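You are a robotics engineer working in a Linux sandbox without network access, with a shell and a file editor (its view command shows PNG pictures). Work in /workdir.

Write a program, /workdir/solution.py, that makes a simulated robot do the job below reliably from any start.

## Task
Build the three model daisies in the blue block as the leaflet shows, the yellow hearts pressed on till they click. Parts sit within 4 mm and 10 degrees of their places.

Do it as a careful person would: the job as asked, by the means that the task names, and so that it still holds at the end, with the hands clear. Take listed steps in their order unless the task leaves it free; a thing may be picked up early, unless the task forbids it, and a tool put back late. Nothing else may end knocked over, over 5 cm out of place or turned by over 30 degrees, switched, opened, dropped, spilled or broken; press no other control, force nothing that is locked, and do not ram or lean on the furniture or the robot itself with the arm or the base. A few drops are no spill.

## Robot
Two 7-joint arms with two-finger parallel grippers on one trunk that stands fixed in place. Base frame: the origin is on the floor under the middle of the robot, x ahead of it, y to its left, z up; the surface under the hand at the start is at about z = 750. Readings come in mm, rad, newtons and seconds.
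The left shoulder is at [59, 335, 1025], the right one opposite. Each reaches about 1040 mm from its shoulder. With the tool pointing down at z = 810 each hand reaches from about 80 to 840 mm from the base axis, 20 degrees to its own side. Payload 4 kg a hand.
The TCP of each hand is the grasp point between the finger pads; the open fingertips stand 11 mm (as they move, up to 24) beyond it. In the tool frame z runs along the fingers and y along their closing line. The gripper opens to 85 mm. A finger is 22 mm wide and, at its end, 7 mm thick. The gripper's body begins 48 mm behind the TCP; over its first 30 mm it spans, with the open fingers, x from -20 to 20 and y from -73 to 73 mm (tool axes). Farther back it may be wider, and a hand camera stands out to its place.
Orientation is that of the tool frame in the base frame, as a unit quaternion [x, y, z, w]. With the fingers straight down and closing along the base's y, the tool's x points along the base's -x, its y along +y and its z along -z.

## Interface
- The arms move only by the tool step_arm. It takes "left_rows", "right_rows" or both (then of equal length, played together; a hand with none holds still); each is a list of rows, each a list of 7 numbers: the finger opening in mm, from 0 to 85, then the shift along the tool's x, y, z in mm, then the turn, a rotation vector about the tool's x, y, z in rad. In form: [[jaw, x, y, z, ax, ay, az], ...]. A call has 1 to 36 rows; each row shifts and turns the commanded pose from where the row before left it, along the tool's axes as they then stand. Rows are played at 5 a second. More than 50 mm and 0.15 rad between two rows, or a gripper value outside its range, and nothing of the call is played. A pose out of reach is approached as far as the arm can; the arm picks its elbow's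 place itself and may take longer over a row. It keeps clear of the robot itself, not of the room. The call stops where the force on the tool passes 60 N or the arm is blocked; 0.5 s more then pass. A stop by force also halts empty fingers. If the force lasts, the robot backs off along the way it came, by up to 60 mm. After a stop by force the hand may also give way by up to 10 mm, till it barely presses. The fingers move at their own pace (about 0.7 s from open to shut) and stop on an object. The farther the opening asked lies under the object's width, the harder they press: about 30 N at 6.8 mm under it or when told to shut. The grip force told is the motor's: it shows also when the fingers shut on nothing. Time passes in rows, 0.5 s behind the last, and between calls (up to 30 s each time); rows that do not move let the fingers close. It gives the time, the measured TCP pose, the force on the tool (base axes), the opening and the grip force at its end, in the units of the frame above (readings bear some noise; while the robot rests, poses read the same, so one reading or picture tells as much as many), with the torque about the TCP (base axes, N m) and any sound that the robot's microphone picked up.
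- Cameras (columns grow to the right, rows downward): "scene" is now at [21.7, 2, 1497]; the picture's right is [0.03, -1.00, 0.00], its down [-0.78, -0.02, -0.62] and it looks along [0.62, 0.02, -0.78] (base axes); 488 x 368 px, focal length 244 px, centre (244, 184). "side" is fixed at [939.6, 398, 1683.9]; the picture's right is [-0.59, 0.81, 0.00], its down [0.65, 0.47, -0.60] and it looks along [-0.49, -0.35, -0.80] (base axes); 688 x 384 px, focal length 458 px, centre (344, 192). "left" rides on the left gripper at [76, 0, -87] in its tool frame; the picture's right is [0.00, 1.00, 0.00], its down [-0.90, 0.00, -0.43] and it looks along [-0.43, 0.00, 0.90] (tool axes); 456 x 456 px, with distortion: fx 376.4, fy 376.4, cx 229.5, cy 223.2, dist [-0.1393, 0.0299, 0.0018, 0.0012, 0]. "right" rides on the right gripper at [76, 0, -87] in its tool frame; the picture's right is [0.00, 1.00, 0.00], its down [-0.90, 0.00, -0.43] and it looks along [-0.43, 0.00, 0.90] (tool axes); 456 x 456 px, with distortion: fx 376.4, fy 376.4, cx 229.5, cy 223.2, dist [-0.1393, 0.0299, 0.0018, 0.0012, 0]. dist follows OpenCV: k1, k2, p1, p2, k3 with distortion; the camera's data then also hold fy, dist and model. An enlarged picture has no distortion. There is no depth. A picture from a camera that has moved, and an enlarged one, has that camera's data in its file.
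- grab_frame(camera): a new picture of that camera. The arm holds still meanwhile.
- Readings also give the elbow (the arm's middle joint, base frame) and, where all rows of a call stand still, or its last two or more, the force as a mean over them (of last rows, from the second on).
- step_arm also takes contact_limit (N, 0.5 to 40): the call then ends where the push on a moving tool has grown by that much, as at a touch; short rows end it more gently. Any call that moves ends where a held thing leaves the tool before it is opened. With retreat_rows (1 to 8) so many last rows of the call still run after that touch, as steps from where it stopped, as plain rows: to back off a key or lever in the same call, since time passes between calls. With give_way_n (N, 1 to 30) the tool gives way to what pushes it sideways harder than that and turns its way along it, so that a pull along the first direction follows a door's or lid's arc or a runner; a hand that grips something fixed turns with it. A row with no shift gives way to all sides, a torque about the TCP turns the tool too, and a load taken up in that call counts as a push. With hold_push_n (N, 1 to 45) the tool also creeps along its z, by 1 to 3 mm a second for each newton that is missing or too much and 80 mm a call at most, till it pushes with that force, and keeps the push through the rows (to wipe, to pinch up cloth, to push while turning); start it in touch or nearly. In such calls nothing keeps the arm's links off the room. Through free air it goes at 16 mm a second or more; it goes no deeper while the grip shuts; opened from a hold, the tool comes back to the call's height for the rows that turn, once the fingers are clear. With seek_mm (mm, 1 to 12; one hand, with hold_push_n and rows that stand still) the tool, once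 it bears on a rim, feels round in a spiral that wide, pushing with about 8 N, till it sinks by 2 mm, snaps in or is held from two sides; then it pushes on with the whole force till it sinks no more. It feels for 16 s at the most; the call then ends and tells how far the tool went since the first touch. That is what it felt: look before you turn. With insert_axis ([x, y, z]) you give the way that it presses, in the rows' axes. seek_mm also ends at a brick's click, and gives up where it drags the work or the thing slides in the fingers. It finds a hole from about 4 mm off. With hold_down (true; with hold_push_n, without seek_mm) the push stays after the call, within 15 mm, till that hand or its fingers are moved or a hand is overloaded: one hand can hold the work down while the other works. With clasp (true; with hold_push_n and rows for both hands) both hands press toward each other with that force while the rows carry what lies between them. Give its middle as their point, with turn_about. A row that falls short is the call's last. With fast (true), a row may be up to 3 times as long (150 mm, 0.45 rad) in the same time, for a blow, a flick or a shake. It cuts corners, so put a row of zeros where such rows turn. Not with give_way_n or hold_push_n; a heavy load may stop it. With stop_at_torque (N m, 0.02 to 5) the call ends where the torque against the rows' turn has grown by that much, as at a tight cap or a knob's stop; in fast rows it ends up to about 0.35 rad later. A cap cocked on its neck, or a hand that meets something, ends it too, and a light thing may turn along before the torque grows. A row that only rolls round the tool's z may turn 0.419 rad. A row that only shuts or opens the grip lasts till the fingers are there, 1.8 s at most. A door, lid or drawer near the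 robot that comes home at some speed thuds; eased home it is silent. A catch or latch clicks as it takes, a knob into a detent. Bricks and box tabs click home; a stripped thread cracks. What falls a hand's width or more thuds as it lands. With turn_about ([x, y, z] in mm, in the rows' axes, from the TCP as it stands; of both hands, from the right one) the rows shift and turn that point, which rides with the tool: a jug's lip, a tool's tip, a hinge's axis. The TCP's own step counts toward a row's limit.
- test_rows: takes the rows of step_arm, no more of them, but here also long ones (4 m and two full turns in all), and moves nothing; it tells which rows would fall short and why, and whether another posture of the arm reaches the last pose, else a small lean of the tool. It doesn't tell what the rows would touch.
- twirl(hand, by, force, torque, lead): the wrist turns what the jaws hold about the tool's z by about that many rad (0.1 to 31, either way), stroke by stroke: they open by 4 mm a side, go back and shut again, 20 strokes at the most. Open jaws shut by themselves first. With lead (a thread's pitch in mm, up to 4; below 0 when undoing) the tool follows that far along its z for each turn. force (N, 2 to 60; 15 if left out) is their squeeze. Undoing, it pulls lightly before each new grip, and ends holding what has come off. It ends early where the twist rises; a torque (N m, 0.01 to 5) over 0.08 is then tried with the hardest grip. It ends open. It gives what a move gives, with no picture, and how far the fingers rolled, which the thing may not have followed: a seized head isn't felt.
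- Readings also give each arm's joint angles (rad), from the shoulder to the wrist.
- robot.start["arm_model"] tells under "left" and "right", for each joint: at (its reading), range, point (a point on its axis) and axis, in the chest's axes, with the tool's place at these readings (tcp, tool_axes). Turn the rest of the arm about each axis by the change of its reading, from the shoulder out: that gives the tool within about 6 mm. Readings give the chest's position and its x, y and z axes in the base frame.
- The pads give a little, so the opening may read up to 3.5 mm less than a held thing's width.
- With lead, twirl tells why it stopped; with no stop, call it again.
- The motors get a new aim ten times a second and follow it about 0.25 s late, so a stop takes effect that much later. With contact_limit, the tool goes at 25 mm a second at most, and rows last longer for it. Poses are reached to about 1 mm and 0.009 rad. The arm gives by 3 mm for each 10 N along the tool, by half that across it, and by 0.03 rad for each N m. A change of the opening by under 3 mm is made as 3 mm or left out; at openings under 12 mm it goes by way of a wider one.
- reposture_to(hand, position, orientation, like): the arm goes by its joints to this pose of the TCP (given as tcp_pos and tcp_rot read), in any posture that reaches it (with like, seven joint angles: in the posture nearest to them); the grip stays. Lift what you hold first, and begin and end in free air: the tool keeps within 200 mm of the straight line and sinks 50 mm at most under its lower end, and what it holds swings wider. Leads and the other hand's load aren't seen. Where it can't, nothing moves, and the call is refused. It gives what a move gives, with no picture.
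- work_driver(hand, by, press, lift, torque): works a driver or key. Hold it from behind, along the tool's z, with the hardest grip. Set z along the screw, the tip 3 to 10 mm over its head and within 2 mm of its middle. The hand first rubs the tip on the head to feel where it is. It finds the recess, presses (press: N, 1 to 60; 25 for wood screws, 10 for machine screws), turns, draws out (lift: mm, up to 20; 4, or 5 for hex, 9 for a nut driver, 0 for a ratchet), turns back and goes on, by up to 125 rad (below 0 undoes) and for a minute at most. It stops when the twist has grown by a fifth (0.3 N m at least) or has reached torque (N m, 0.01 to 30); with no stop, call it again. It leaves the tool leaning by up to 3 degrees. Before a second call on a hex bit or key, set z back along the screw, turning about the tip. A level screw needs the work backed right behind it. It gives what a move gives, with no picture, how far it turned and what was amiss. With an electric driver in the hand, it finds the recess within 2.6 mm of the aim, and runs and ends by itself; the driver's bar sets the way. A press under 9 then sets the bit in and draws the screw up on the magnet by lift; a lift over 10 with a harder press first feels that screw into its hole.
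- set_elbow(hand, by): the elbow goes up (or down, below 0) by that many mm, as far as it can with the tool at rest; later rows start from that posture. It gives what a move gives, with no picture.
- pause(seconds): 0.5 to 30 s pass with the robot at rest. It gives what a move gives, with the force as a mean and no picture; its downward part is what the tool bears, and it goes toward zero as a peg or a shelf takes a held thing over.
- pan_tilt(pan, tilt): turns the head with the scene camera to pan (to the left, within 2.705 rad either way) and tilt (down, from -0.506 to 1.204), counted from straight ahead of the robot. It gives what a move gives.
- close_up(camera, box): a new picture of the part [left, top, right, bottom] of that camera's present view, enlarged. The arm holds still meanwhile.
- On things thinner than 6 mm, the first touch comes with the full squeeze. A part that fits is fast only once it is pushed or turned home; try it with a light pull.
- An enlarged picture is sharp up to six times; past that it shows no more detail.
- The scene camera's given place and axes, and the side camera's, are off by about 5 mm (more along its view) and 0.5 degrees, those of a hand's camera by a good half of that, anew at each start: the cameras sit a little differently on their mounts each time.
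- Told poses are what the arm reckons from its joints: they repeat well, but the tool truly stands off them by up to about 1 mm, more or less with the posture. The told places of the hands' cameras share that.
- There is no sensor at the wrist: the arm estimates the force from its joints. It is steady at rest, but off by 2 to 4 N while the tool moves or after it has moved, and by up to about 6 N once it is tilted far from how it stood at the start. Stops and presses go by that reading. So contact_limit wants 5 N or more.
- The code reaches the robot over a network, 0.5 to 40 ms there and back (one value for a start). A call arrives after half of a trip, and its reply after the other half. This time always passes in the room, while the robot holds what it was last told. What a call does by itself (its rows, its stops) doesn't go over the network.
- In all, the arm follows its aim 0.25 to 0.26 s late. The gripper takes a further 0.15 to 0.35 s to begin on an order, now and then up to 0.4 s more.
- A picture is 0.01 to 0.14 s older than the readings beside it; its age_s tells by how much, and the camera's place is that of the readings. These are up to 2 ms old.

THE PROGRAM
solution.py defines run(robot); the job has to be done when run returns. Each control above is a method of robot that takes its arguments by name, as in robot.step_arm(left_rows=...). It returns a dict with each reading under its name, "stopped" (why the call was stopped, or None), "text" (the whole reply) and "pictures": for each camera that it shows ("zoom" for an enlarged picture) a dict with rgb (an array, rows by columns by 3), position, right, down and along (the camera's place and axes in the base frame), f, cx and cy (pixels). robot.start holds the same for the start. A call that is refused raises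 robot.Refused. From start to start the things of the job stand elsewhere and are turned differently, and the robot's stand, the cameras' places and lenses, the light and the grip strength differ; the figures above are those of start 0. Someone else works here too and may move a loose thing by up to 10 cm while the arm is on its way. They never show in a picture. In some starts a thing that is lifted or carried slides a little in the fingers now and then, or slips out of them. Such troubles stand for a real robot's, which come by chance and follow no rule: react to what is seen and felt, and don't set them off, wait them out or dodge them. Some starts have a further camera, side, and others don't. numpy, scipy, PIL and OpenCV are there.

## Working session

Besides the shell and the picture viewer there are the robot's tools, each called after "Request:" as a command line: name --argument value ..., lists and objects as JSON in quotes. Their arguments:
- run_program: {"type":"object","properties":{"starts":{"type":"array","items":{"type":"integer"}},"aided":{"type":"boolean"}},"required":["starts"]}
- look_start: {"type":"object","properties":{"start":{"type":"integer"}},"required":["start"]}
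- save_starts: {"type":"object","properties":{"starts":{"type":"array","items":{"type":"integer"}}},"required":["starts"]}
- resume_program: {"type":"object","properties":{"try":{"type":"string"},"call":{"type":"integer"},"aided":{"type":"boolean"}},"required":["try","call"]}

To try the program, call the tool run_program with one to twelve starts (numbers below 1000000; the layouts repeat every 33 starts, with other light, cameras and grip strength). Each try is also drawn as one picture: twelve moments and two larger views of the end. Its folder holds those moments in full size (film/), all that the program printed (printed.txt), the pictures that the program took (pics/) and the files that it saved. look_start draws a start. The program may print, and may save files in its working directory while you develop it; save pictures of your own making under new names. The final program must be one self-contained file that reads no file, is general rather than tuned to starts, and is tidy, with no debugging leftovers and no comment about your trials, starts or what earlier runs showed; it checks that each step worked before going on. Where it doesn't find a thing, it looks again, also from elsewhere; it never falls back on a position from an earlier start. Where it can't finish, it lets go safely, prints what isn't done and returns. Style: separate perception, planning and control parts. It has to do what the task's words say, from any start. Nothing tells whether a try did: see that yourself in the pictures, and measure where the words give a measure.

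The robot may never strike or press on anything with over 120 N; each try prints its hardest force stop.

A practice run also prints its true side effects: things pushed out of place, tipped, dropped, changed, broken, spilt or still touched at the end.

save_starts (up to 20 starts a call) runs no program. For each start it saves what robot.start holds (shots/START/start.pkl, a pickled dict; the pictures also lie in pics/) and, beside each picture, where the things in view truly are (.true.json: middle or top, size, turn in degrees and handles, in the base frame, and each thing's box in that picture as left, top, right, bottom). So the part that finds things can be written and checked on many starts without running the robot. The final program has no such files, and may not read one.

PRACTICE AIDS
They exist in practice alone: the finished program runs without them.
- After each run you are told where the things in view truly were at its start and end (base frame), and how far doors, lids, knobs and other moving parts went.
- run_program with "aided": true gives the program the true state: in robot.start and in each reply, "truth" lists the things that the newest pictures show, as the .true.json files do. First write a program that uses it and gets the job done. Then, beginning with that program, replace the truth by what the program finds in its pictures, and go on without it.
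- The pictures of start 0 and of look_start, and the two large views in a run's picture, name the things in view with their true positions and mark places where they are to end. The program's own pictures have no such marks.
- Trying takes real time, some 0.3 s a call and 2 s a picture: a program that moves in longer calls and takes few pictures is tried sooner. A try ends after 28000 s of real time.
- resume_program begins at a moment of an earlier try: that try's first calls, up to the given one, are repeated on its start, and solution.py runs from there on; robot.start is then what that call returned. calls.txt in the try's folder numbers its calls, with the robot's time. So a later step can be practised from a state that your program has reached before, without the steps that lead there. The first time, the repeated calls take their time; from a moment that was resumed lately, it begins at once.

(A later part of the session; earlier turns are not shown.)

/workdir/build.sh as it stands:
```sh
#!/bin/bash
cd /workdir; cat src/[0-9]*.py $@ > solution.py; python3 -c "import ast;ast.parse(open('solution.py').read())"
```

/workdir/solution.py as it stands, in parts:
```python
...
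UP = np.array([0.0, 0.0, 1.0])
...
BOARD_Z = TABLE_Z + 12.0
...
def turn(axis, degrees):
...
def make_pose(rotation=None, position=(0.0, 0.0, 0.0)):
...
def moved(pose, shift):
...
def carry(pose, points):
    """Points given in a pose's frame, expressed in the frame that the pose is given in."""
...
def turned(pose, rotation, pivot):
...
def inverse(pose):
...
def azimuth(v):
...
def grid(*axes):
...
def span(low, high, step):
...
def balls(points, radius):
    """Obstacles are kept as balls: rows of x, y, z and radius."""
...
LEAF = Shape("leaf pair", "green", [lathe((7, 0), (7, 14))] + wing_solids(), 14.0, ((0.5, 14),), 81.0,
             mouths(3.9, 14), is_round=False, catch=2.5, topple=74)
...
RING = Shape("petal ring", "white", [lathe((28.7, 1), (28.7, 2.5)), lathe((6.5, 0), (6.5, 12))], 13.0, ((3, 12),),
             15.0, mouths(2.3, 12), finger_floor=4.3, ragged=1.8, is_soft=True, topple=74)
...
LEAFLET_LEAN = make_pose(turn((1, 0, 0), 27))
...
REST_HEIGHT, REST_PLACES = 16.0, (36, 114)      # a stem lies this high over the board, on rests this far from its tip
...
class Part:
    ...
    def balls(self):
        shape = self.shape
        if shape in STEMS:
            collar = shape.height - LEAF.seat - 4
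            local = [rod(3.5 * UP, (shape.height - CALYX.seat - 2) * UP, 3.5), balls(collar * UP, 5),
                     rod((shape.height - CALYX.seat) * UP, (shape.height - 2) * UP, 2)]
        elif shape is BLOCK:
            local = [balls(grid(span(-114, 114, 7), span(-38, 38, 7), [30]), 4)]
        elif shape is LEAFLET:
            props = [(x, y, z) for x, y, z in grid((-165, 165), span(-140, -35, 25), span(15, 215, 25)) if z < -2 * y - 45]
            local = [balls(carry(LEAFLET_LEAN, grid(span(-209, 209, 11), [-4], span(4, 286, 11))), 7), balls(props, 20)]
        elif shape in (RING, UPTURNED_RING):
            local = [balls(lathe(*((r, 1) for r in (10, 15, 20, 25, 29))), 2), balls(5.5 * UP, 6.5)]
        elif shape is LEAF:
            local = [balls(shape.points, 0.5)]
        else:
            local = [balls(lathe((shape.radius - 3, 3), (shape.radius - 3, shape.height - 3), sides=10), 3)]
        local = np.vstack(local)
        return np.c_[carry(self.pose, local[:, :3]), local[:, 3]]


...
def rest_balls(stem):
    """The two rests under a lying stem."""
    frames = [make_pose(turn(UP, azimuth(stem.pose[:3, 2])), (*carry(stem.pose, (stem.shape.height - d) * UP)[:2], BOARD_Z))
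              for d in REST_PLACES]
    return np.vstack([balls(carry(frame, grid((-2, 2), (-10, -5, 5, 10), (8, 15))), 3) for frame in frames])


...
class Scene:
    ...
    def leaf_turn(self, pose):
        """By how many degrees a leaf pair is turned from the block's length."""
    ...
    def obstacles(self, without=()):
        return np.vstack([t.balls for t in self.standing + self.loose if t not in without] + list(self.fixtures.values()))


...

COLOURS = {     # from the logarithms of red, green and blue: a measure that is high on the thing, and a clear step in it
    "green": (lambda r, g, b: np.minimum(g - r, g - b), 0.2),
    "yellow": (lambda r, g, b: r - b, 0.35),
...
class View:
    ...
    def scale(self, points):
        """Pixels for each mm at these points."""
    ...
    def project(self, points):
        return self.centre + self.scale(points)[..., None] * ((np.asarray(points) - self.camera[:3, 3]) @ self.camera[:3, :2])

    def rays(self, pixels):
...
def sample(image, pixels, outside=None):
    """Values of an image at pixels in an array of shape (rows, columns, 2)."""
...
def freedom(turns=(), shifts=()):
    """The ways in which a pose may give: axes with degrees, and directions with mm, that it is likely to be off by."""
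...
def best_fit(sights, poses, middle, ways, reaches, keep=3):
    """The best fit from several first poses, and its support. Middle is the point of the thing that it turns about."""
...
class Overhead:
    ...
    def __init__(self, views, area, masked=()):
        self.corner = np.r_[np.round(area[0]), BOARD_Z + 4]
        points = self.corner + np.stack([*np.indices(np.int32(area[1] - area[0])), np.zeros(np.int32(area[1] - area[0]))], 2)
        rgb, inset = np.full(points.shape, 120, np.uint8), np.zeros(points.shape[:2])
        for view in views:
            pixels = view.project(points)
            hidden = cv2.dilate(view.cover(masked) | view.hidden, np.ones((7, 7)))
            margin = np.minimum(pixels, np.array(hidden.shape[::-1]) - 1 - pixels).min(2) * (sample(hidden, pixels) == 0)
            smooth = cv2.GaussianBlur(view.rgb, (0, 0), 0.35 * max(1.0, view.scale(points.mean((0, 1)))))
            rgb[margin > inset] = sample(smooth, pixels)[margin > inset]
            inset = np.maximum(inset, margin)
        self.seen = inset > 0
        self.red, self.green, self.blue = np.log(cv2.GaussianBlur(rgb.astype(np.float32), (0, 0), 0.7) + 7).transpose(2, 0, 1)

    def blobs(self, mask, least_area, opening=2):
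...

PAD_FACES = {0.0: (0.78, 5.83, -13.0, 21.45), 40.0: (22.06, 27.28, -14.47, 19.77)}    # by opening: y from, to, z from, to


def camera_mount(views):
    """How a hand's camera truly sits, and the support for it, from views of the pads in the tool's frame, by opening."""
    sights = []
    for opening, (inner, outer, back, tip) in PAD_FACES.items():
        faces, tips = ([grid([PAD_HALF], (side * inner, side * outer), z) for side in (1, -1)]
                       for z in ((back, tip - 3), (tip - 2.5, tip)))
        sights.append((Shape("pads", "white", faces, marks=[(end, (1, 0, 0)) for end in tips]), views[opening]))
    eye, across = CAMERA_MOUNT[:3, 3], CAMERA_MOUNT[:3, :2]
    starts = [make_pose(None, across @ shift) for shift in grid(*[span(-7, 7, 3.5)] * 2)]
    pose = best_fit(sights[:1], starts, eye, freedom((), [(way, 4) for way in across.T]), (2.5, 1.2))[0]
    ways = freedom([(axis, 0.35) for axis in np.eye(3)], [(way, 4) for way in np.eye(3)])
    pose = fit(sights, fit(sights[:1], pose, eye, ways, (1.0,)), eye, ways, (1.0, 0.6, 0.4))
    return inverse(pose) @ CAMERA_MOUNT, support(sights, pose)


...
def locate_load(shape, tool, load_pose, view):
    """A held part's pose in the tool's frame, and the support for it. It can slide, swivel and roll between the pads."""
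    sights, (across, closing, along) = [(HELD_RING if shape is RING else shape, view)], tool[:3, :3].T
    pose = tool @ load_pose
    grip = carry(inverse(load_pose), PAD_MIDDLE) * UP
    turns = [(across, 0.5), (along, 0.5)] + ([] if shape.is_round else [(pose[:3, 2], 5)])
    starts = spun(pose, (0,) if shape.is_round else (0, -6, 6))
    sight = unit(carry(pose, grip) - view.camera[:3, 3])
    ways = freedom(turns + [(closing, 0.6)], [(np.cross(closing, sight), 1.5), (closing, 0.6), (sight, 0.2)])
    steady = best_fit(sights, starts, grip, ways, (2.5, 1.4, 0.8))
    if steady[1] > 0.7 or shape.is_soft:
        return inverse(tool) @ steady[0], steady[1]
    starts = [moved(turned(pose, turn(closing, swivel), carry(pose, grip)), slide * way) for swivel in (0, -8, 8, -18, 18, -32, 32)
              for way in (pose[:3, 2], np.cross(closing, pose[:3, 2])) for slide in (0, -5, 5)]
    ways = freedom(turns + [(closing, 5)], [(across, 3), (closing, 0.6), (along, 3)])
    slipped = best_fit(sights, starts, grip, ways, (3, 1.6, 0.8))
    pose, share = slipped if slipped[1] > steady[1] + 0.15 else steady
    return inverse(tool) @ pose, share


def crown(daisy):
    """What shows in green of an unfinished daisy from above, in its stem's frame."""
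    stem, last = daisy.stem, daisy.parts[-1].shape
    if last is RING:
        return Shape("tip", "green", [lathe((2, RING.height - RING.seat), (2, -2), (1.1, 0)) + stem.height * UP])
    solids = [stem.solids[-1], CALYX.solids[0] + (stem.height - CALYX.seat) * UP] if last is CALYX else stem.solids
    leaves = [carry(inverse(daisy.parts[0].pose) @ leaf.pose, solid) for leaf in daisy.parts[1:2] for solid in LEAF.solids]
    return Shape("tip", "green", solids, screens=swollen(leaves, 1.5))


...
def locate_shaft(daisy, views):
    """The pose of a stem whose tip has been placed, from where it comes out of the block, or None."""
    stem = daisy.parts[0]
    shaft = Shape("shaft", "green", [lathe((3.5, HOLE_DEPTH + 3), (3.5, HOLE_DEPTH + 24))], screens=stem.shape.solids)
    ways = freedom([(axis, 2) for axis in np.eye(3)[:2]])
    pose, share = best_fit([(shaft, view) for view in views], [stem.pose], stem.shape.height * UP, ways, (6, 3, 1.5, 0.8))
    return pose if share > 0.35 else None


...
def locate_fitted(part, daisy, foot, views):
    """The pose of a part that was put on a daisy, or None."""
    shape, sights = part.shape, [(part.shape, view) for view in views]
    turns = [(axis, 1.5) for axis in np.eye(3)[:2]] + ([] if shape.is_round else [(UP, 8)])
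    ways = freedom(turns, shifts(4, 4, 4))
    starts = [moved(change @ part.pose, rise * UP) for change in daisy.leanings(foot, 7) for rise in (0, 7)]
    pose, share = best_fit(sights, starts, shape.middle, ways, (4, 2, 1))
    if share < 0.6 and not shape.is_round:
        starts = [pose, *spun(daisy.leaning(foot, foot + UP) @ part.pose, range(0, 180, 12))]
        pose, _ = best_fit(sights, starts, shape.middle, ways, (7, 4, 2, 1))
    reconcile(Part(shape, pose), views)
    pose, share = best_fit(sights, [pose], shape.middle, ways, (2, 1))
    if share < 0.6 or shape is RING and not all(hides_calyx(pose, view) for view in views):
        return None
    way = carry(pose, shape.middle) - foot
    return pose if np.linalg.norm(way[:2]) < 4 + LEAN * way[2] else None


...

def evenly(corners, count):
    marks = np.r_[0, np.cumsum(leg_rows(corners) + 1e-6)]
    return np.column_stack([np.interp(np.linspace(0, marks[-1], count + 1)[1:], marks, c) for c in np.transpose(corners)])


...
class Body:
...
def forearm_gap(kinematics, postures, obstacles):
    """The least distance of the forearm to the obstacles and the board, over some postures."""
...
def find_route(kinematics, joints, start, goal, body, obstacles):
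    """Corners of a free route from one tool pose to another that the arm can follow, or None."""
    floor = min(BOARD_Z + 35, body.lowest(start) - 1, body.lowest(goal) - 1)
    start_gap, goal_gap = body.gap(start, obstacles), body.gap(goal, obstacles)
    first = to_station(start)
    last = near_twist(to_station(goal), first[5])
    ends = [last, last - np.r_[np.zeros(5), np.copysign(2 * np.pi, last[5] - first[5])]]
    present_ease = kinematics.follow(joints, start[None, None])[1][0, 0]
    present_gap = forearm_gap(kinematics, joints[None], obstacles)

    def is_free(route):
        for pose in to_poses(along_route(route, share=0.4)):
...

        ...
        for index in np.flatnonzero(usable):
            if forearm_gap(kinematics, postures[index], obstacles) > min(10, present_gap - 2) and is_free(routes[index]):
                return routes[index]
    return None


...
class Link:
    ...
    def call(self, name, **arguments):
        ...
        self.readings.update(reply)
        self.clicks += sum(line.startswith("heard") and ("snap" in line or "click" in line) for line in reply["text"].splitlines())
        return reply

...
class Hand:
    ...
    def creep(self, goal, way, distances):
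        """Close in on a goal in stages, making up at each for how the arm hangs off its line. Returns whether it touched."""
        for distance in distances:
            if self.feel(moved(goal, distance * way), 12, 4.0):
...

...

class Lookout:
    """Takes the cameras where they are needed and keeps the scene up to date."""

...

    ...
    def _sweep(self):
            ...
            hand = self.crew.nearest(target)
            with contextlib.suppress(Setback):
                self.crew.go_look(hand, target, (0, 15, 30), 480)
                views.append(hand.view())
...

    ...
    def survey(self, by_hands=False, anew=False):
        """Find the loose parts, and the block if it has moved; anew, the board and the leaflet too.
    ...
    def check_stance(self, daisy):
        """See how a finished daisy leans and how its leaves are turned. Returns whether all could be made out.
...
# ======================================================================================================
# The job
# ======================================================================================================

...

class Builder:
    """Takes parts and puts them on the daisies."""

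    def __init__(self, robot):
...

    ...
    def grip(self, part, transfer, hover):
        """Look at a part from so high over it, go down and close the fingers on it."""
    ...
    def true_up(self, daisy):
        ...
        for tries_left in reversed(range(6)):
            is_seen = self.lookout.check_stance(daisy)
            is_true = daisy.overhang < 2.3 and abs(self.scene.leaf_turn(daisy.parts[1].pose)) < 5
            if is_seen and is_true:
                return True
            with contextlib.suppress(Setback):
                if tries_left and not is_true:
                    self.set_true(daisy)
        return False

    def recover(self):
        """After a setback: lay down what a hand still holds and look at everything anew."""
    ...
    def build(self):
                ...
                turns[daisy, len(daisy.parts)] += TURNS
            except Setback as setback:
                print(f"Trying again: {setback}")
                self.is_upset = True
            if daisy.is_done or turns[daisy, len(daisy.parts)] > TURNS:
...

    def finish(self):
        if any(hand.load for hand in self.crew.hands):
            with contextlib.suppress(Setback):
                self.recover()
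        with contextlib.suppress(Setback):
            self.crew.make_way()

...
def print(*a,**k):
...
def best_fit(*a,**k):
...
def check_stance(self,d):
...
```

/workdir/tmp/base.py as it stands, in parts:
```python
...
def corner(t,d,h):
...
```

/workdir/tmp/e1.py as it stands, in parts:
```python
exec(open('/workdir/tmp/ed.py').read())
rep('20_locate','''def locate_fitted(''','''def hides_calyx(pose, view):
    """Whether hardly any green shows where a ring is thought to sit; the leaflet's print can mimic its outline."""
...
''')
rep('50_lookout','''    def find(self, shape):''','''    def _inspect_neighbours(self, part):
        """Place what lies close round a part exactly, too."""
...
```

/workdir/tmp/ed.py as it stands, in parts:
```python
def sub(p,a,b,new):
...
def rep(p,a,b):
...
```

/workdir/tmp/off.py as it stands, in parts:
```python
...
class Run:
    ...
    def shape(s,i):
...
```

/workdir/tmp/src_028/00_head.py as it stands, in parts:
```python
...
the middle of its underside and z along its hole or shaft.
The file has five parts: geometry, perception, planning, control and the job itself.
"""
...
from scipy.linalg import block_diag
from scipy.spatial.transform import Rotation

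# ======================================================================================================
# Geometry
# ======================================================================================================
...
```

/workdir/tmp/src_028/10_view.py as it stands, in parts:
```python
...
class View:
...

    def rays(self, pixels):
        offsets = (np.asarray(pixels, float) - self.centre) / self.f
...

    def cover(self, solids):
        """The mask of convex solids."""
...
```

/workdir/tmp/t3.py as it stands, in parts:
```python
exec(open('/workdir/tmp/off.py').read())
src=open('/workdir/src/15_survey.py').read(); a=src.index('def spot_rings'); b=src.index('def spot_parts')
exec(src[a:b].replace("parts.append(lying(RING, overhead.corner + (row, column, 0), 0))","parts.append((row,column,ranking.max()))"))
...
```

```bash
cd /workdir; cat src/35_grasp.py; cat tmp/ed.py
```

```text
# ======================================================================================================
# Planning: viewpoints, grips and where a part goes
# ======================================================================================================

OPENING = 15.0          # the jaws open by this much more than a part is wide
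NARROW_OPENINGS = (9.0, 5.5)        # the same where there is little room
WING_TOP = 8.6          # fingers that close along a leaf pair's wings stay this far over its underside
HOVER = 38.0            # the last look at a part is from this far over the grip
PAD_SPOTS = grid(span(-10, 10, 1), [0], span(8, 29, 0.75))
AWKWARD = 7.0           # a transfer that costs more is made easier by laying the part down elsewhere first
GRIP_TILTS = (4, 14, 24, 33, 42, 52, 62, 76, 90, 110, 122, 135, 147,
              -8, -20, -32, -45, -55, -65, -78, -90, -110, -122, -135, -147)


def viewpoints(hand, target, slant, distance, obstacles, yaws=None):
    """Tool poses with a free view of the target, and their yaws: the handiest first."""
    yaws = np.arange(0, 360, 20) if yaws is None else np.asarray(yaws, float)
    poses = np.array([looking_pose(target, yaw, slant, distance) for yaw in yaws])
    postures, ease = hand.kinematics.typical(poses)
    costs = 3 * (1 - ease) + 0.5 * np.abs(postures - hand.joints).sum(1)
    others = obstacles[np.linalg.norm(obstacles[:, :3] - target, axis=1) > 45]
    body = hand.body
    for index in np.argsort(costs):
        pose = poses[index]
        sight = unit(carry(pose, CAMERA_MOUNT[:3, 3]) - target)
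        along = np.clip((others[:, :3] - target) @ sight, 0, distance)
        aside = np.linalg.norm(others[:, :3] - target - along[:, None] * sight, axis=1) - others[:, 3]
        if (ease[index] > 0.15 and body.lowest(pose) > BOARD_Z + 35 and body.gap(pose, obstacles) > 15
                and aside[others[:, 2] > target[2] + 15].min(initial=99) > 12
                and forearm_gap(hand.kinematics, postures[index][None], obstacles) > 20):
            yield pose, yaws[index]


@dataclass
class Destination:
    """Poses in which a part may be let go; it comes down into them by rise."""
    poses: np.ndarray
    rise: float
    hosts: list                                 # what it is meant to touch there
    best_tilt: float = 33.0                     # the hand's camera then looks straight down the hole
    clearance: float = 0.0                      # from this far back the part no longer hides its place
    shunned: np.ndarray = field(default_factory=lambda: np.zeros(3))    # looking this way, it has leaves behind it

    def options(self, load_pose):
        """The poses that suit a part held in this way, and their costs."""
        return self.poses, np.zeros(len(self.poses))

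    def aiming_pose(self, placement, load_pose):
        """The tool pose from which the camera sees the place at a slant, beyond the part."""
        forward = heading(azimuth(placement[:3, 0]))
        camera_ahead = forward @ placement[:3, :3] @ (CAMERA_MOUNT - load_pose)[:3, 3]
        back = max(self.clearance, 45.0, camera_ahead + 42) if self.clearance and camera_ahead < 55 else self.clearance
        return moved(placement, self.rise * UP - back * forward)


def daisy_destination(scene, daisy, shape):
    poses = spun(scene.place(daisy, shape), range(0, 360, 15 if shape.is_round else 180))
    if shape is daisy.stem:
        return Destination(poses, shape.entry + 12, [scene.block], best_tilt=-45.0)
    return Destination(poses, shape.entry + 12, [part for part in daisy.parts if part.shape is not shape],
                       clearance=shape.radius + 14,
                       shunned=scene.block.pose[:3, 0] * {CALYX: 1.7, RING: 1.0}.get(shape, 0.0))


def free_spots(scene, reach):
    """Three bare places on the board for a part that reaches so far from its middle."""
    obstacles = scene.obstacles()
    spots = grid(span(230, 590, 15), span(-330, 330, 15), [BOARD_Z])
    room = np.array([(np.linalg.norm(obstacles[:, :2] - spot[:2], axis=1) - obstacles[:, 3]).min() for spot in spots])
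    inside = (BOARD.bounds[1] - np.abs(carry(inverse(scene.board.pose), spots)))[:, :2].min(1)
    spare = np.minimum(room, inside - 10) - reach
    merit = np.minimum(spare, 45) - 0.1 * np.linalg.norm(spots[:, :2] - (420, 0), axis=1)
    chosen = []
    for spot in spots[np.argsort(-np.where(spare > 12, merit, spare - 1000))]:
        if len(chosen) < 3 and all(np.linalg.norm(spot - other) > 70 for other in chosen):
            chosen.append(spot)
    return chosen


def on_board(shape, rotation, spot):
    """The pose of a part that touches the board with its middle over a spot."""
    lowest = ((shape.points - shape.middle) @ rotation[2]).min()
    return make_pose(rotation, spot - lowest * UP - rotation @ shape.middle)


def settled(part):
    """How a part will come to rest when it is let go on the board: upright, on its side, or else upside down."""
    shape, axis = part.shape, part.pose[:3, 2]
    is_on_side = shape in STEMS or shape in (CALYX, HEART) and shape.topple <= part.tilt < 110
    rest = heading(azimuth(axis)) if is_on_side else UP if part.tilt < shape.topple else -UP
    shape = RING if shape is UPTURNED_RING and rest[2] > 0 else shape
    return Part(shape, on_board(shape, swing(axis, rest) @ part.pose[:3, :3], np.r_[part.middle[:2], BOARD_Z]))


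class BareSpots(Destination):
    """Free places on the board to take a part anew. Worth gives the cost of its lying there in some way."""

    def __init__(self, scene, shape, worth=None):
        super().__init__(np.zeros((0, 4, 4)), 25.0, [])
        self.shape, self.spots = shape, free_spots(scene, max(shape.radius, shape.height / 4))
        self.worth, self.known = worth or (lambda part: part.tilt ** 2 / 1000), {}

    def _leans(self, load_pose):
        """The part's rotations, with their costs, at the best few leans of the hand for each way to come to rest."""
        body, found = Body.of_hand(self.shape.width), collections.defaultdict(list)
        for lean in range(-57, 64, 3):
            tool = make_pose(hand_rotation(0, lean))
            part = Part(self.shape, tool @ load_pose)
            rest, fall = settled(part).tilt, part.lowest + 1.5 - body.lowest(tool)
            if fall < 9:
                cost = abs(part.tilt - rest) / 8 + max(0.0, fall) / 3 + max(0, abs(lean) - 40) / 10
                found[round(rest)].append((cost, lean, part.pose[:3, :3]))
        return [(cost, rotation) for ways in found.values() for cost, _, rotation in sorted(ways)[:4:3]]

    def options(self, load_pose):
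        poses, costs = [], []
        for (cost, rotation), yaw, rank in itertools.product(self._leans(load_pose), range(0, 360, 30), range(3)):
            pose = on_board(self.shape, turn(UP, yaw) @ rotation, self.spots[rank])
            part = settled(Part(self.shape, pose))
            is_flat = abs(part.tilt - 90) > 45
            bearing = azimuth(part.pose[:3, 0]) % 180 * (not self.shape.is_round) if is_flat else azimuth(pose[:3, 2])
            key = (rank, round(part.tilt), round(bearing / 30) % 12)
                self.known[key] = self.worth(part) if is_flat or rank < 2 else np.inf
            poses.append(pose)
            costs.append(cost + 0.7 * rank + self.known[key])
        return np.reshape(poses, (-1, 4, 4)), np.array(costs)


def best_placement(hand, shape, load_pose, destination, scene, carried=None, strict=True):
    """The cost and tool pose of the best way to bring a held part to its destination, or None.

    A plan made before the part is taken is strict, so that it still holds if the part sits a little otherwise.
    """
    holding = Body.of_hand(shape.width, shape, load_pose)
    empty = [Body.of_hand(shape.width + extra) for extra in (0, OPENING)]
    poses, costs = destination.options(load_pose)
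    poses = poses @ inverse(load_pose)
    falls = np.array([max(0.0, BOARD_Z + 1.5 - empty[0].lowest(pose)) for pose in poses])
    poses[:, 2, 3] += falls
    usable = (falls < 9) & (poses[:, 2, 2] < -0.4) & (np.abs(poses[:, 2, 1]) < 0.3) & np.isfinite(costs)
    if not usable.any():
        return None
    poses, costs = poses[usable], costs[usable]
    aiming_poses = [destination.aiming_pose(pose, load_pose) for pose in poses]
    postures, ease = hand.kinematics.typical(np.array([*poses, *aiming_poses]))
    ease = ease.reshape(2, -1).min(0)
    costs = (costs + 3 * (1 - ease) + 0.15 * np.abs(postures[:len(poses), 6])
             + np.cross(UP, poses[:, :3, 1]).dot(destination.shunned) ** 2)
    others = scene.obstacles(without=destination.hosts + [carried])
    hosts = np.vstack([host.balls for host in destination.hosts] + [np.zeros((0, 4))])
    best = None
    for index in np.argsort(costs):
        if ease[index] < (0.12 if strict else 0.03) or (best and best[0] < costs[index]):
            continue
        way = [moved(poses[index], height * UP) for height in span(0, destination.rise, 22)] + [aiming_poses[index]]
        gap = min(body.gap(pose, others) for pose in way for body in (holding, empty[1]))
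        if (min(gap - 1.5, *(body.gap(pose, hosts) for pose in way for body in empty)) > (1.5 if strict else -1.0)
                and forearm_gap(hand.kinematics, postures[index][None], others) > 15):
            cost = costs[index] + max(0.0, 20 - gap) / 8
            best = (cost, poses[index]) if best is None or cost < best[0] else best
    return best


def plan_truing(hands, daisy, scene):
    """The hand for setting a daisy right by its heart, the pose of its grip, and the move that it has to make."""
    stem, leaf, *_, heart = daisy.parts
    change = turned(np.eye(4), turn(UP, -scene.leaf_turn(leaf.pose)) @ swing(stem.pose[:3, 2], UP), daisy.pivot)
    destination = Destination(np.array([change @ heart.pose]), 25.0, daisy.parts[:-1])
    transfer = plan_transfer(hands, heart, destination, scene)
    if transfer is None:
        raise Setback("no hand gets at the heart")
    return transfer, change


def plan_press(hands, daisy, scene):
    """The hand for pressing a daisy's heart, and its pose with the fingertips on the heart's top."""
    heart = daisy.parts[-1]
    destination = Destination(spun(daisy.seat(HEART), range(0, 360, 15)), 25.0, daisy.parts[:-1])
    destination.poses[:, :2, 3] = heart.pose[:2, 3]
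    options = []
    for hand, tilt in itertools.product(hands, (0, 12, -12, 24, -24, 36)):
        rotation = hand_rotation(0, tilt)
        tool = make_pose(rotation, HEART.height * UP - rotation @ (-9 * np.sign(tilt), 0, PAD_TIP))
        best = best_placement(hand, HEART, inverse(tool), destination, scene, heart)
        if best:
            options.append((best[0] + abs(tilt) / 10, hand, best[1]))
    if not options:
        raise Setback("no hand gets at the heart")
    return min(options, key=lambda option: option[0])[1:]


def between_pads(part, band, rotation, opening, floor, finger_floor):
    """The tool pose of this rotation that holds a stretch of the part's axis best, and the length in touch.

    The fingertips stay over the height floor, and by finger_floor over the part's underside.
    """
    middle = np.mean(band)
    axis, centre = rotation.T @ part.pose[:3, 2], carry(part.pose, middle * UP)
    line = PAD_SPOTS[:, None] + (span(*band, 1) - middle)[:, None] * axis
    margin = np.minimum(PAD_HALF - np.abs(line[..., 0]), PAD_TIP - line[..., 2])
    contact = np.clip(margin / 2, 0, 1).mean(1) * np.ptp(band)
    outer = (part.shape.width + opening) / 2 + 7
    corners = grid((-PAD_HALF, PAD_HALF), (-outer, outer), [PAD_TIP]) - PAD_SPOTS[:, None]
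    over_underside = (corners @ axis).min(1) + middle
    over_floor = (corners @ rotation[2]).min(1) + centre[2] - floor
    merit = contact - 0.4 * np.maximum(0, 1.5 - over_underside) + PAD_SPOTS[:, 2] / 33 - np.abs(PAD_SPOTS[:, 0]) / 50
    is_clear = (over_floor > 1.8) & (over_underside > finger_floor)
    index = np.argmax(np.where(is_clear, merit, -99))
    return make_pose(rotation, centre - rotation @ PAD_SPOTS[index]), contact[index] * is_clear[index]


def way_up(pose):
    """The steepest direction in which the open fingers leave a part without touching it."""
    return unit(UP - pose[2, 1] * pose[:3, 1])


def grips(part, obstacles, best_tilt, opening):
    """Ways to take a part where it lies: cost, tilt of the hand to the part's axis, tool pose."""
    shape = part.shape
    body = Body.of_hand(shape.width + opening)
    support = BOARD_Z if part.lowest > BOARD_Z - 4 else TABLE_Z
    step = 10 if opening < OPENING else 30 if shape.is_round else 180
    found = []
    for band, tilt, roll in itertools.product(shape.bands, GRIP_TILTS, range(0, 360, step)):
        rotation = part.pose[:3, :3] @ hand_rotation(roll, tilt)
        if abs(rotation[2, 1]) > 0.45 or rotation[2, 2] > -0.48:
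            continue
        over_wings = shape is LEAF and roll % 180 != 0
        for floor in support + np.array([0, 2.5, 5, 6.5, 8, 12]):
            pose, contact = between_pads(part, band, rotation, opening, floor,
                                         WING_TOP if over_wings else shape.finger_floor)
            if contact < 3.5 or body.lowest(pose) < support + 0.5:
                break
            gap = min(body.gap(moved(pose, height * way_up(pose)), obstacles) for height in (0, 12, HOVER))
            if gap > 1.5:
                foot = carry(inverse(pose @ CAMERA_MOUNT), part.pose[:3, 3])
                cost = (abs(tilt - best_tilt) / 14 + 5 * (1 - contact / np.ptp(band)) + max(0.0, 8 - gap) / 2.5
                        + 2.5 * (abs(foot[1]) > 0.54 * foot[2]) + 3 * over_wings)
                found.append((cost, tilt, pose))
                break
    return found


@dataclass
class Transfer:
    """A hand takes a part, with the part at load_pose in the tool's frame and the jaws wider than it by opening."""
    cost: float
    hand: object
    load_pose: np.ndarray
    opening: float


def plan_transfer(hands, part, destination, scene, opening=OPENING):
    """The best hand and grip for bringing a part to a destination, or None."""
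    obstacles = scene.obstacles(without=[part])
    options = grips(part, obstacles, destination.best_tilt, opening)
    if not options:
        return None
    poses = np.array([pose for _, _, pose in options])
    ranked = []
    for hand in hands:
        postures, ease = hand.kinematics.typical(np.array([*poses, *(moved(p, HOVER * UP) for p in poses)]))
        ease = ease.reshape(2, -1).min(0)
        ranked += [(cost + 3 * (1 - e) + 0.15 * abs(posture[6]), hand, tilt, pose, posture)
                   for (cost, tilt, pose), e, posture in zip(options, ease, postures) if e > 0.12]
    best, tried = None, []
    for cost, hand, tilt, pose, posture in sorted(ranked, key=lambda option: option[0]):
        if best and cost > best.cost:
            break
        if tried.count((hand, tilt)) < 2 and forearm_gap(hand.kinematics, posture[None], obstacles) > 15:
            tried.append((hand, tilt))
            load_pose = inverse(pose) @ part.pose
            placement = best_placement(hand, part.shape, load_pose, destination, scene, part)
            if placement and (best is None or cost + placement[0] < best.cost):
                best = Transfer(cost + placement[0], hand, load_pose, opening)
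    return best


def plan_leg(hands, part, destination, scene, opening):
    """The next transfer of a part and where it ends: at the destination, or at a better place to take it from."""
    direct = plan_transfer(hands, part, destination, scene, opening)
    if part not in scene.loose or direct and direct.cost < AWKWARD:
        return direct, destination
    later = copy.copy(scene)
    later.loose = [other for other in scene.loose if other is not part]

    def worth(resting):
        onward = plan_transfer(hands, resting, destination, later)
        if onward:
            return onward.cost if direct is None or onward.cost < direct.cost - 3 else np.inf
        return 25.0 if direct is None and resting.tilt < part.tilt - 45 else np.inf

    spots = BareSpots(later, part.shape, worth)
    relay = plan_transfer(hands, part, spots, scene, opening)
    return (relay, spots) if relay else (direct, destination)


def plan_delivery(hands, part, destination, scene):
    """The next leg of a part's way, with the jaws as wide as there is room for."""
    for opening in (OPENING, *NARROW_OPENINGS):
        transfer, goal = plan_leg(hands, part, destination, scene, opening)
        if transfer:
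            break
    return transfer, goal


def sub(p,a,b,new):
    p='/workdir/src/'+p+'.py'; s=open(p).read(); i=s.index(a); j=s.index(b,i) if b else len(s); open(p,'w').write(s[:i]+new+s[j:])
def rep(p,a,b):
    p='/workdir/src/'+p+'.py'; s=open(p).read(); assert a in s,(p,a); open(p,'w').write(s.replace(a,b))
```

```bash
cd /workdir; cp -r src tmp/src_029; cat > tmp/e_tidy.py <<'EOF'
exec(open('/workdir/tmp/ed.py').read())
rep('05_shapes','''            props = [(x, y, z) for x, y, z in grid((-165, 165), span(-140, -35, 25), span(15, 215, 25)) if z < -2 * y - 45]
            local = [balls(carry(LEAFLET_LEAN, grid(span(-209, 209, 11), [-4], span(4, 286, 11))), 7), balls(props, 20)]
''','''            sheet = carry(LEAFLET_LEAN, grid(span(-209, 209, 11), [-4], span(4, 286, 11)))
            props = grid((-165, 165), span(-140, -35, 25), span(15, 215, 25))
            local = [balls(sheet, 7), balls(props[props[:, 2] < -2 * props[:, 1] - 45], 20)]
''')
rep('05_shapes','''    frames = [make_pose(turn(UP, azimuth(stem.pose[:3, 2])), (*carry(stem.pose, (stem.shape.height - d) * UP)[:2], BOARD_Z))
              for d in REST_PLACES]
''','''    spots = [carry(stem.pose, (stem.shape.height - distance) * UP) for distance in REST_PLACES]
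    frames = [make_pose(turn(UP, azimuth(stem.pose[:3, 2])), (*spot[:2], BOARD_Z)) for spot in spots]
''')
rep('05_shapes','''        return np.vstack([t.balls for t in self.standing + self.loose if t not in without] + list(self.fixtures.values()))
''','''        things = [thing for thing in self.standing + self.loose if thing not in without]
        return np.vstack([thing.balls for thing in things] + list(self.fixtures.values()))
''')
rep('10_view','''COLOURS = {     # from the logarithms of red, green and blue: a measure that is high on the thing, and a clear step in it
''','''# From the logarithms of red, green and blue: a measure that is high on the thing, and the size of a clear step in it.
COLOURS = {
''')
rep('10_view','''        return self.centre + self.scale(points)[..., None] * ((np.asarray(points) - self.camera[:3, 3]) @ self.camera[:3, :2])
''','''        aside = (np.asarray(points) - self.camera[:3, 3]) @ self.camera[:3, :2]
        return self.centre + self.scale(points)[..., None] * aside
''')
rep('15_survey','''        points = self.corner + np.stack([*np.indices(np.int32(area[1] - area[0])), np.zeros(np.int32(area[1] - area[0]))], 2)
''','''        size = np.int32(area[1] - area[0])
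        points = self.corner + np.stack([*np.indices(size), np.zeros(size)], 2)
''')
rep('15_survey','''            margin = np.minimum(pixels, np.array(hidden.shape[::-1]) - 1 - pixels).min(2) * (sample(hidden, pixels) == 0)
''','''            margin = np.minimum(pixels, np.array(hidden.shape[::-1]) - 1 - pixels).min(2)
            margin = margin * (sample(hidden, pixels) == 0)
''')
rep('15_survey','''        self.red, self.green, self.blue = np.log(cv2.GaussianBlur(rgb.astype(np.float32), (0, 0), 0.7) + 7).transpose(2, 0, 1)
''','''        logs = np.log(cv2.GaussianBlur(rgb.astype(np.float32), (0, 0), 0.7) + 7)
        self.red, self.green, self.blue = logs.transpose(2, 0, 1)
''')
rep('20_locate','''PAD_FACES = {0.0: (0.78, 5.83, -13.0, 21.45), 40.0: (22.06, 27.28, -14.47, 19.77)}    # by opening: y from, to, z from, to
''','''# The side of a finger pad that the hand's camera sees, by opening: y from and to, z from and to, in the tool's frame.
PAD_FACES = {0.0: (0.78, 5.83, -13.0, 21.45), 40.0: (22.06, 27.28, -14.47, 19.77)}
''')
rep('20_locate','''    """How a hand's camera truly sits, and the support for it, from views of the pads in the tool's frame, by opening."""
''','''    """How a hand's camera truly sits, and the support for it, from a view of the pads at each opening."""
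''')
rep('20_locate','''    """A held part's pose in the tool's frame, and the support for it. It can slide, swivel and roll between the pads."""
''','''    """A held part's pose in the tool's frame, and the support for it. It can slide, swivel and roll in the grip."""
''')
rep('20_locate','''    starts = [moved(turned(pose, turn(closing, swivel), carry(pose, grip)), slide * way) for swivel in (0, -8, 8, -18, 18, -32, 32)
''','''    starts = [moved(turned(pose, turn(closing, swivel), carry(pose, grip)), slide * way)
              for swivel in (0, -8, 8, -18, 18, -32, 32)
''')
rep('20_locate','''    leaves = [carry(inverse(daisy.parts[0].pose) @ leaf.pose, solid) for leaf in daisy.parts[1:2] for solid in LEAF.solids]
''','''    leaves = [carry(inverse(daisy.parts[0].pose) @ leaf.pose, solid)
              for leaf in daisy.parts[1:2] for solid in LEAF.solids]
''')
rep('20_locate','''    ways = freedom([(axis, 2) for axis in np.eye(3)[:2]])
    pose, share = best_fit([(shaft, view) for view in views], [stem.pose], stem.shape.height * UP, ways, (6, 3, 1.5, 0.8))
''','''    sights, ways = [(shaft, view) for view in views], freedom([(axis, 2) for axis in np.eye(3)[:2]])
    pose, share = best_fit(sights, [stem.pose], stem.shape.height * UP, ways, (6, 3, 1.5, 0.8))
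''')
rep('20_locate','''    if share < 0.6 or shape is RING and not all''','''    if share < (0.6 if shape is RING else 0.5) or shape is RING and not all''')
rep('30_plan','''    return np.column_stack([np.interp(np.linspace(0, marks[-1], count + 1)[1:], marks, c) for c in np.transpose(corners)])
''','''    places = np.linspace(0, marks[-1], count + 1)[1:]
    return np.column_stack([np.interp(places, marks, column) for column in np.transpose(corners)])
''')
rep('30_plan','''def evenly(corners, count):
''','''def evenly(corners, count):
    """So many stations spread evenly along a route, without the first corner."""
''')
rep('30_plan','''            if forearm_gap(kinematics, postures[index], obstacles) > min(10, present_gap - 2) and is_free(routes[index]):
''','''            gap = forearm_gap(kinematics, postures[index], obstacles)
            if gap > min(10, present_gap - 2) and is_free(routes[index]):
''')
rep('40_control','''        self.clicks += sum(line.startswith("heard") and ("snap" in line or "click" in line) for line in reply["text"].splitlines())
''','''        sounds = [line for line in reply["text"].splitlines() if line.startswith("heard")]
        self.clicks += sum("snap" in sound or "click" in sound for sound in sounds)
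''')
rep('40_control','''        """Close in on a goal in stages, making up at each for how the arm hangs off its line. Returns whether it touched."""
''','''        """Close in on a goal in stages, making up for how the arm hangs off its line. Returns whether it touched."""
''')
rep('50_lookout','''class Lookout:
''','''# ======================================================================================================
# The job: looking
# ======================================================================================================


class Lookout:
''')
rep('60_job','''# The job
''','''# The job: building
''')
rep('60_job','''

class Builder:''','''MISHAPS = (Setback, ValueError, IndexError, cv2.error)      # a picture that shows nothing may also upset a fit


class Builder:''')
rep('60_job','''            with contextlib.suppress(Setback):
                return self.lookout.survey(by_hands''','''            with contextlib.suppress(*MISHAPS):
                return self.lookout.survey(by_hands''')
rep('60_job','''            is_seen = self.lookout.check_stance(daisy)
            is_true = daisy.overhang < 2.3 and abs(self.scene.leaf_turn(daisy.parts[1].pose)) < 5
            if is_seen and is_true:
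                return True
            with contextlib.suppress(Setback):
                if tries_left and not is_true:
''','''            with contextlib.suppress(*MISHAPS):
                is_seen = self.lookout.check_stance(daisy)
                is_true = daisy.overhang < 2.3 and abs(self.scene.leaf_turn(daisy.parts[1].pose)) < 5
                if is_seen and is_true:
                    return True
                if tries_left and not is_true:
''')
rep('60_job','''            except Setback as setback:
                print(f"Trying again: {setback}")
''','''            except MISHAPS as mishap:
                print(f"Trying again: {mishap}")
''')
rep('60_job','''        if any(hand.load for hand in self.crew.hands):
            with contextlib.suppress(Setback):
                self.recover()
        with contextlib.suppress(Setback):
''','''        """Lay down whatever is still held and take the hands clear."""
        for _ in range(3):
            with contextlib.suppress(*MISHAPS):
                if any(hand.load for hand in self.crew.hands):
                    self.recover()
        with contextlib.suppress(Setback):
''')
EOF
python3 tmp/e_tidy.py; ./build.sh; awk 'length>120 {print FILENAME": "FNR": "length}' src/*.py
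cat > tmp/lint.py <<'EOF'
import ast,re,collections,builtins,symtable
s=open('/workdir/solution.py').read(); t=ast.parse(s)
names=collections.Counter(re.findall(r'[A-Za-z_]\w*',s))
for n in ast.walk(t):
    if isinstance(n,(ast.FunctionDef,ast.ClassDef)) and names[n.name]<2 and not n.name.startswith('__'): print('unused def',n.name)
    if isinstance(n,(ast.Import,ast.ImportFrom)):
        for a in n.names:
            if names[(a.asname or a.name)]<2: print('unused import',a.name)
    if isinstance(n,ast.FunctionDef):
        st=[x.id for x in ast.walk(n) if isinstance(x,ast.Name) and isinstance(x.ctx,ast.Store)]+[a.arg for a in n.args.args]
        ld={x.id for x in ast.walk(n) if isinstance(x,ast.Name) and isinstance(x.ctx,ast.Load)}
        for v in set(st)-ld-{'_','self','cls'}: print('unused local',n.name,v)
    if isinstance(n,ast.Attribute) and isinstance(n.ctx,ast.Store) and names[n.attr]<2: print('unused attr',n.attr)
for n in t.body:
    if isinstance(n,ast.Assign):
        for x in ast.walk(n):
            if isinstance(x,ast.Name) and isinstance(x.ctx,ast.Store) and names[x.id]<2: print('unused const',x.id)
top=symtable.symtable(s,'s','exec'); G={x.get_name() for x in top.get_symbols() if x.is_assigned() or x.is_imported() or x.is_namespace()}
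def walk(tb):
    for x in tb.get_symbols():
        if x.is_global() and x.is_referenced() and x.get_name() not in G and not hasattr(builtins,x.get_name()): print('undefined',tb.get_name(),x.get_name())
    for c in tb.get_children(): walk(c)
walk(top)
L=s.split('\n')
for i,l in enumerate(L):
    if re.match(r'(def|class|@|# ====)',l) and not L[i-1].startswith(('@','#')) and not (L[i-1]==''==L[i-2] and L[i-3]!=''): print('blank lines',i+1,l[:50])
    if l!=l.rstrip(): print('trailing',i+1)
print(len(L),repr(s[-60:]))
EOF
python3 tmp/lint.py; grep -n "on_plane\|\.rays" solution.py
```

```text
unused def on_plane
unused local options load_pose
blank lines 18 # ================================================
2277 '\\n".join(builder.doubts) or "All three daisies are built.")\n'
414:    def on_plane(self, pixels, z):
415:        rays = self.rays(pixels)
```

```bash
cd /workdir; cat > tmp/e2.py <<'EOF'
exec(open('/workdir/tmp/ed.py').read())
sub('10_view','    def rays(self','    def cover(self','')
rep('20_locate','if share < (0.6 if shape is RING else 0.5) or shape is RING','if share < 0.5 or shape is RING')
rep('00_head','The file has five parts: geometry, perception, planning, control and the job itself.','The sections are: geometry, the kit, perception, planning, control and the job itself.')
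rep('00_head','import Rotation\n\n# ===','import Rotation\n\n\n# ===')
EOF
python3 tmp/e2.py; ./build.sh; python3 tmp/lint.py; cat tmp/trace.py | head -70
```

```text
unused local options load_pose
2270 '\\n".join(builder.doubts) or "All three daisies are built.")\n'

# ---------------- dev tracing (not part of the final program)
import pickle, traceback, time, functools, sys
exec(open('/workdir/tmp/truth.py').read())
np.set_printoptions(precision=1,suppress=True,linewidth=200)
REC=[]; LOG=[]; OUT=open('trace.txt','w'); CTX=[]; STATE={}
def note(*a):
    print('%6.1f'%STATE.get('clock',0),'  '*len(CTX)+' '.join(str(x) for x in a),file=OUT,flush=True)
_print=print
def print(*a,**k):
    if 'file' not in k and not str(a[0]).startswith('Trying'): note('PRINT',*a)
    _print(*a,**k)
_call=Link.call
def call(self,name,**a):
    r=_call(self,name,**a); STATE['clock']=r.get('clock',STATE.get('clock',0)); STATE['n']=STATE.get('n',0)+1
    if r.get('truth'): STATE['truth']=r['truth']['things'] if isinstance(r['truth'],dict) else r['truth']
    extra=[l for l in r['text'].split('\n') if l.startswith('heard') or 'leant' in l]
    if r.get('stopped') and 'as much as' not in r['stopped']: extra.append(r['stopped'])
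    if extra: note('TEXT',extra)
    return r
Link.call=call
_play=Hand.play
def play(self,poses,**o):
    try: r=_play(self,poses,**o); return r
    finally: LOG.append(dict(n=STATE['n'],clock=STATE['clock'],side=self.side,ctx=tuple(CTX),aim=self.aim,pose=self.pose,joints=self.joints,force=self._reading('force'),o=o,rows=len(poses)))
Hand.play=play
_feel=Hand.feel
def feel(self,goal,limit,shift=2.5):
    r=_feel(self,goal,limit,shift)
    if CTX and CTX[-1] in ('slide_home','press') and shift<3 or r: note('feel','TOUCH' if r else 'free','off',self.pose[:3,3]-goal[:3,3],'F',self._reading('force'))
    return r
Hand.feel=feel
def keep(v,hand=None,**k):
    REC.append(dict(tag=CTX[-1] if CTX else '',ctx=tuple(CTX),clock=STATE['clock'],side=hand and hand.side,rgb=cv2.imencode('.png',v.rgb)[1],f=v.f,centre=v.centre,camera=v.camera,hidden=cv2.imencode('.png',v.hidden)[1],tool=hand and hand.pose,width=hand and hand.width,truth=STATE.get('truth'),**k)); v.rec=len(REC)-1; return v
_view=Hand.view
Hand.view=lambda self,*a,**k: keep(_view(self,*a,**k),self)
_hv=Crew.head_views
Crew.head_views=lambda self,e: [keep(v,head=True) for v in _hv(self,e)]
def brief(x):
    if isinstance(x,Part): return f'{x.shape.name}@{x.middle}'
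    if isinstance(x,(Shape,)): return x.name
    if isinstance(x,Daisy): return x.stem.name.split()[0]
    if isinstance(x,Hand): return x.side
    if isinstance(x,Transfer): u=x.load_pose[:3,2]; return f'{x.hand.side} cost {x.cost:.1f} tilt {np.degrees(np.arctan2(u[0],-u[2])):.0f}'
    if isinstance(x,(bool,float,np.floating,np.bool_)): return f'{x:.2f}' if isinstance(x,float) else str(x)
    return ''
def wrap(cls,*names):
    for name in names:
        def w(self,*a,_f=getattr(cls,name),_n=name,**k):
            if not _n.startswith(('check','line','slide','find','confirm','fit')) and (_n!='grip' or 'true_up' in CTX): note(_n,*map(brief,a),f'#{STATE.get("n",0)}' if _n in('deliver','true_up') else '')
            CTX.append(_n)
            try:
                r=_f(self,*a,**k)
                if _n in('slide_home','true_up'): note('->',brief(r))
                return r
            finally: CTX.pop()
        setattr(cls,name,w)
wrap(Builder,'deliver','pick','set_down','line_up','slide_home','fit','press','confirm','recover','true_up','grip')
wrap(Lookout,'calibrate','survey','_inspect','check_part','check_load','check_place','check_fitted','find','is_loose')
wrap(Hand,'raise_elbow')
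_bf=best_fit
def best_fit(*a,**k):
    r=_bf(*a,**k); STATE.setdefault('shares',[]).append(r[1]); return r
def verr(shape,pose):
    if not STATE.get('truth') or pose is None: return ''
    c=carry(pose,shape.height/2*UP); T=[t for t in STATE['truth'] if (truth_part(t) or Part(None,None)).shape is shape]
    if not T: return ''
    t=min(T,key=lambda t:np.linalg.norm(t['centre']-c)); return f"| err {c-t['centre']} ttilt {t['tilt']}"
FITS=[]
def logged(name,describe):
```

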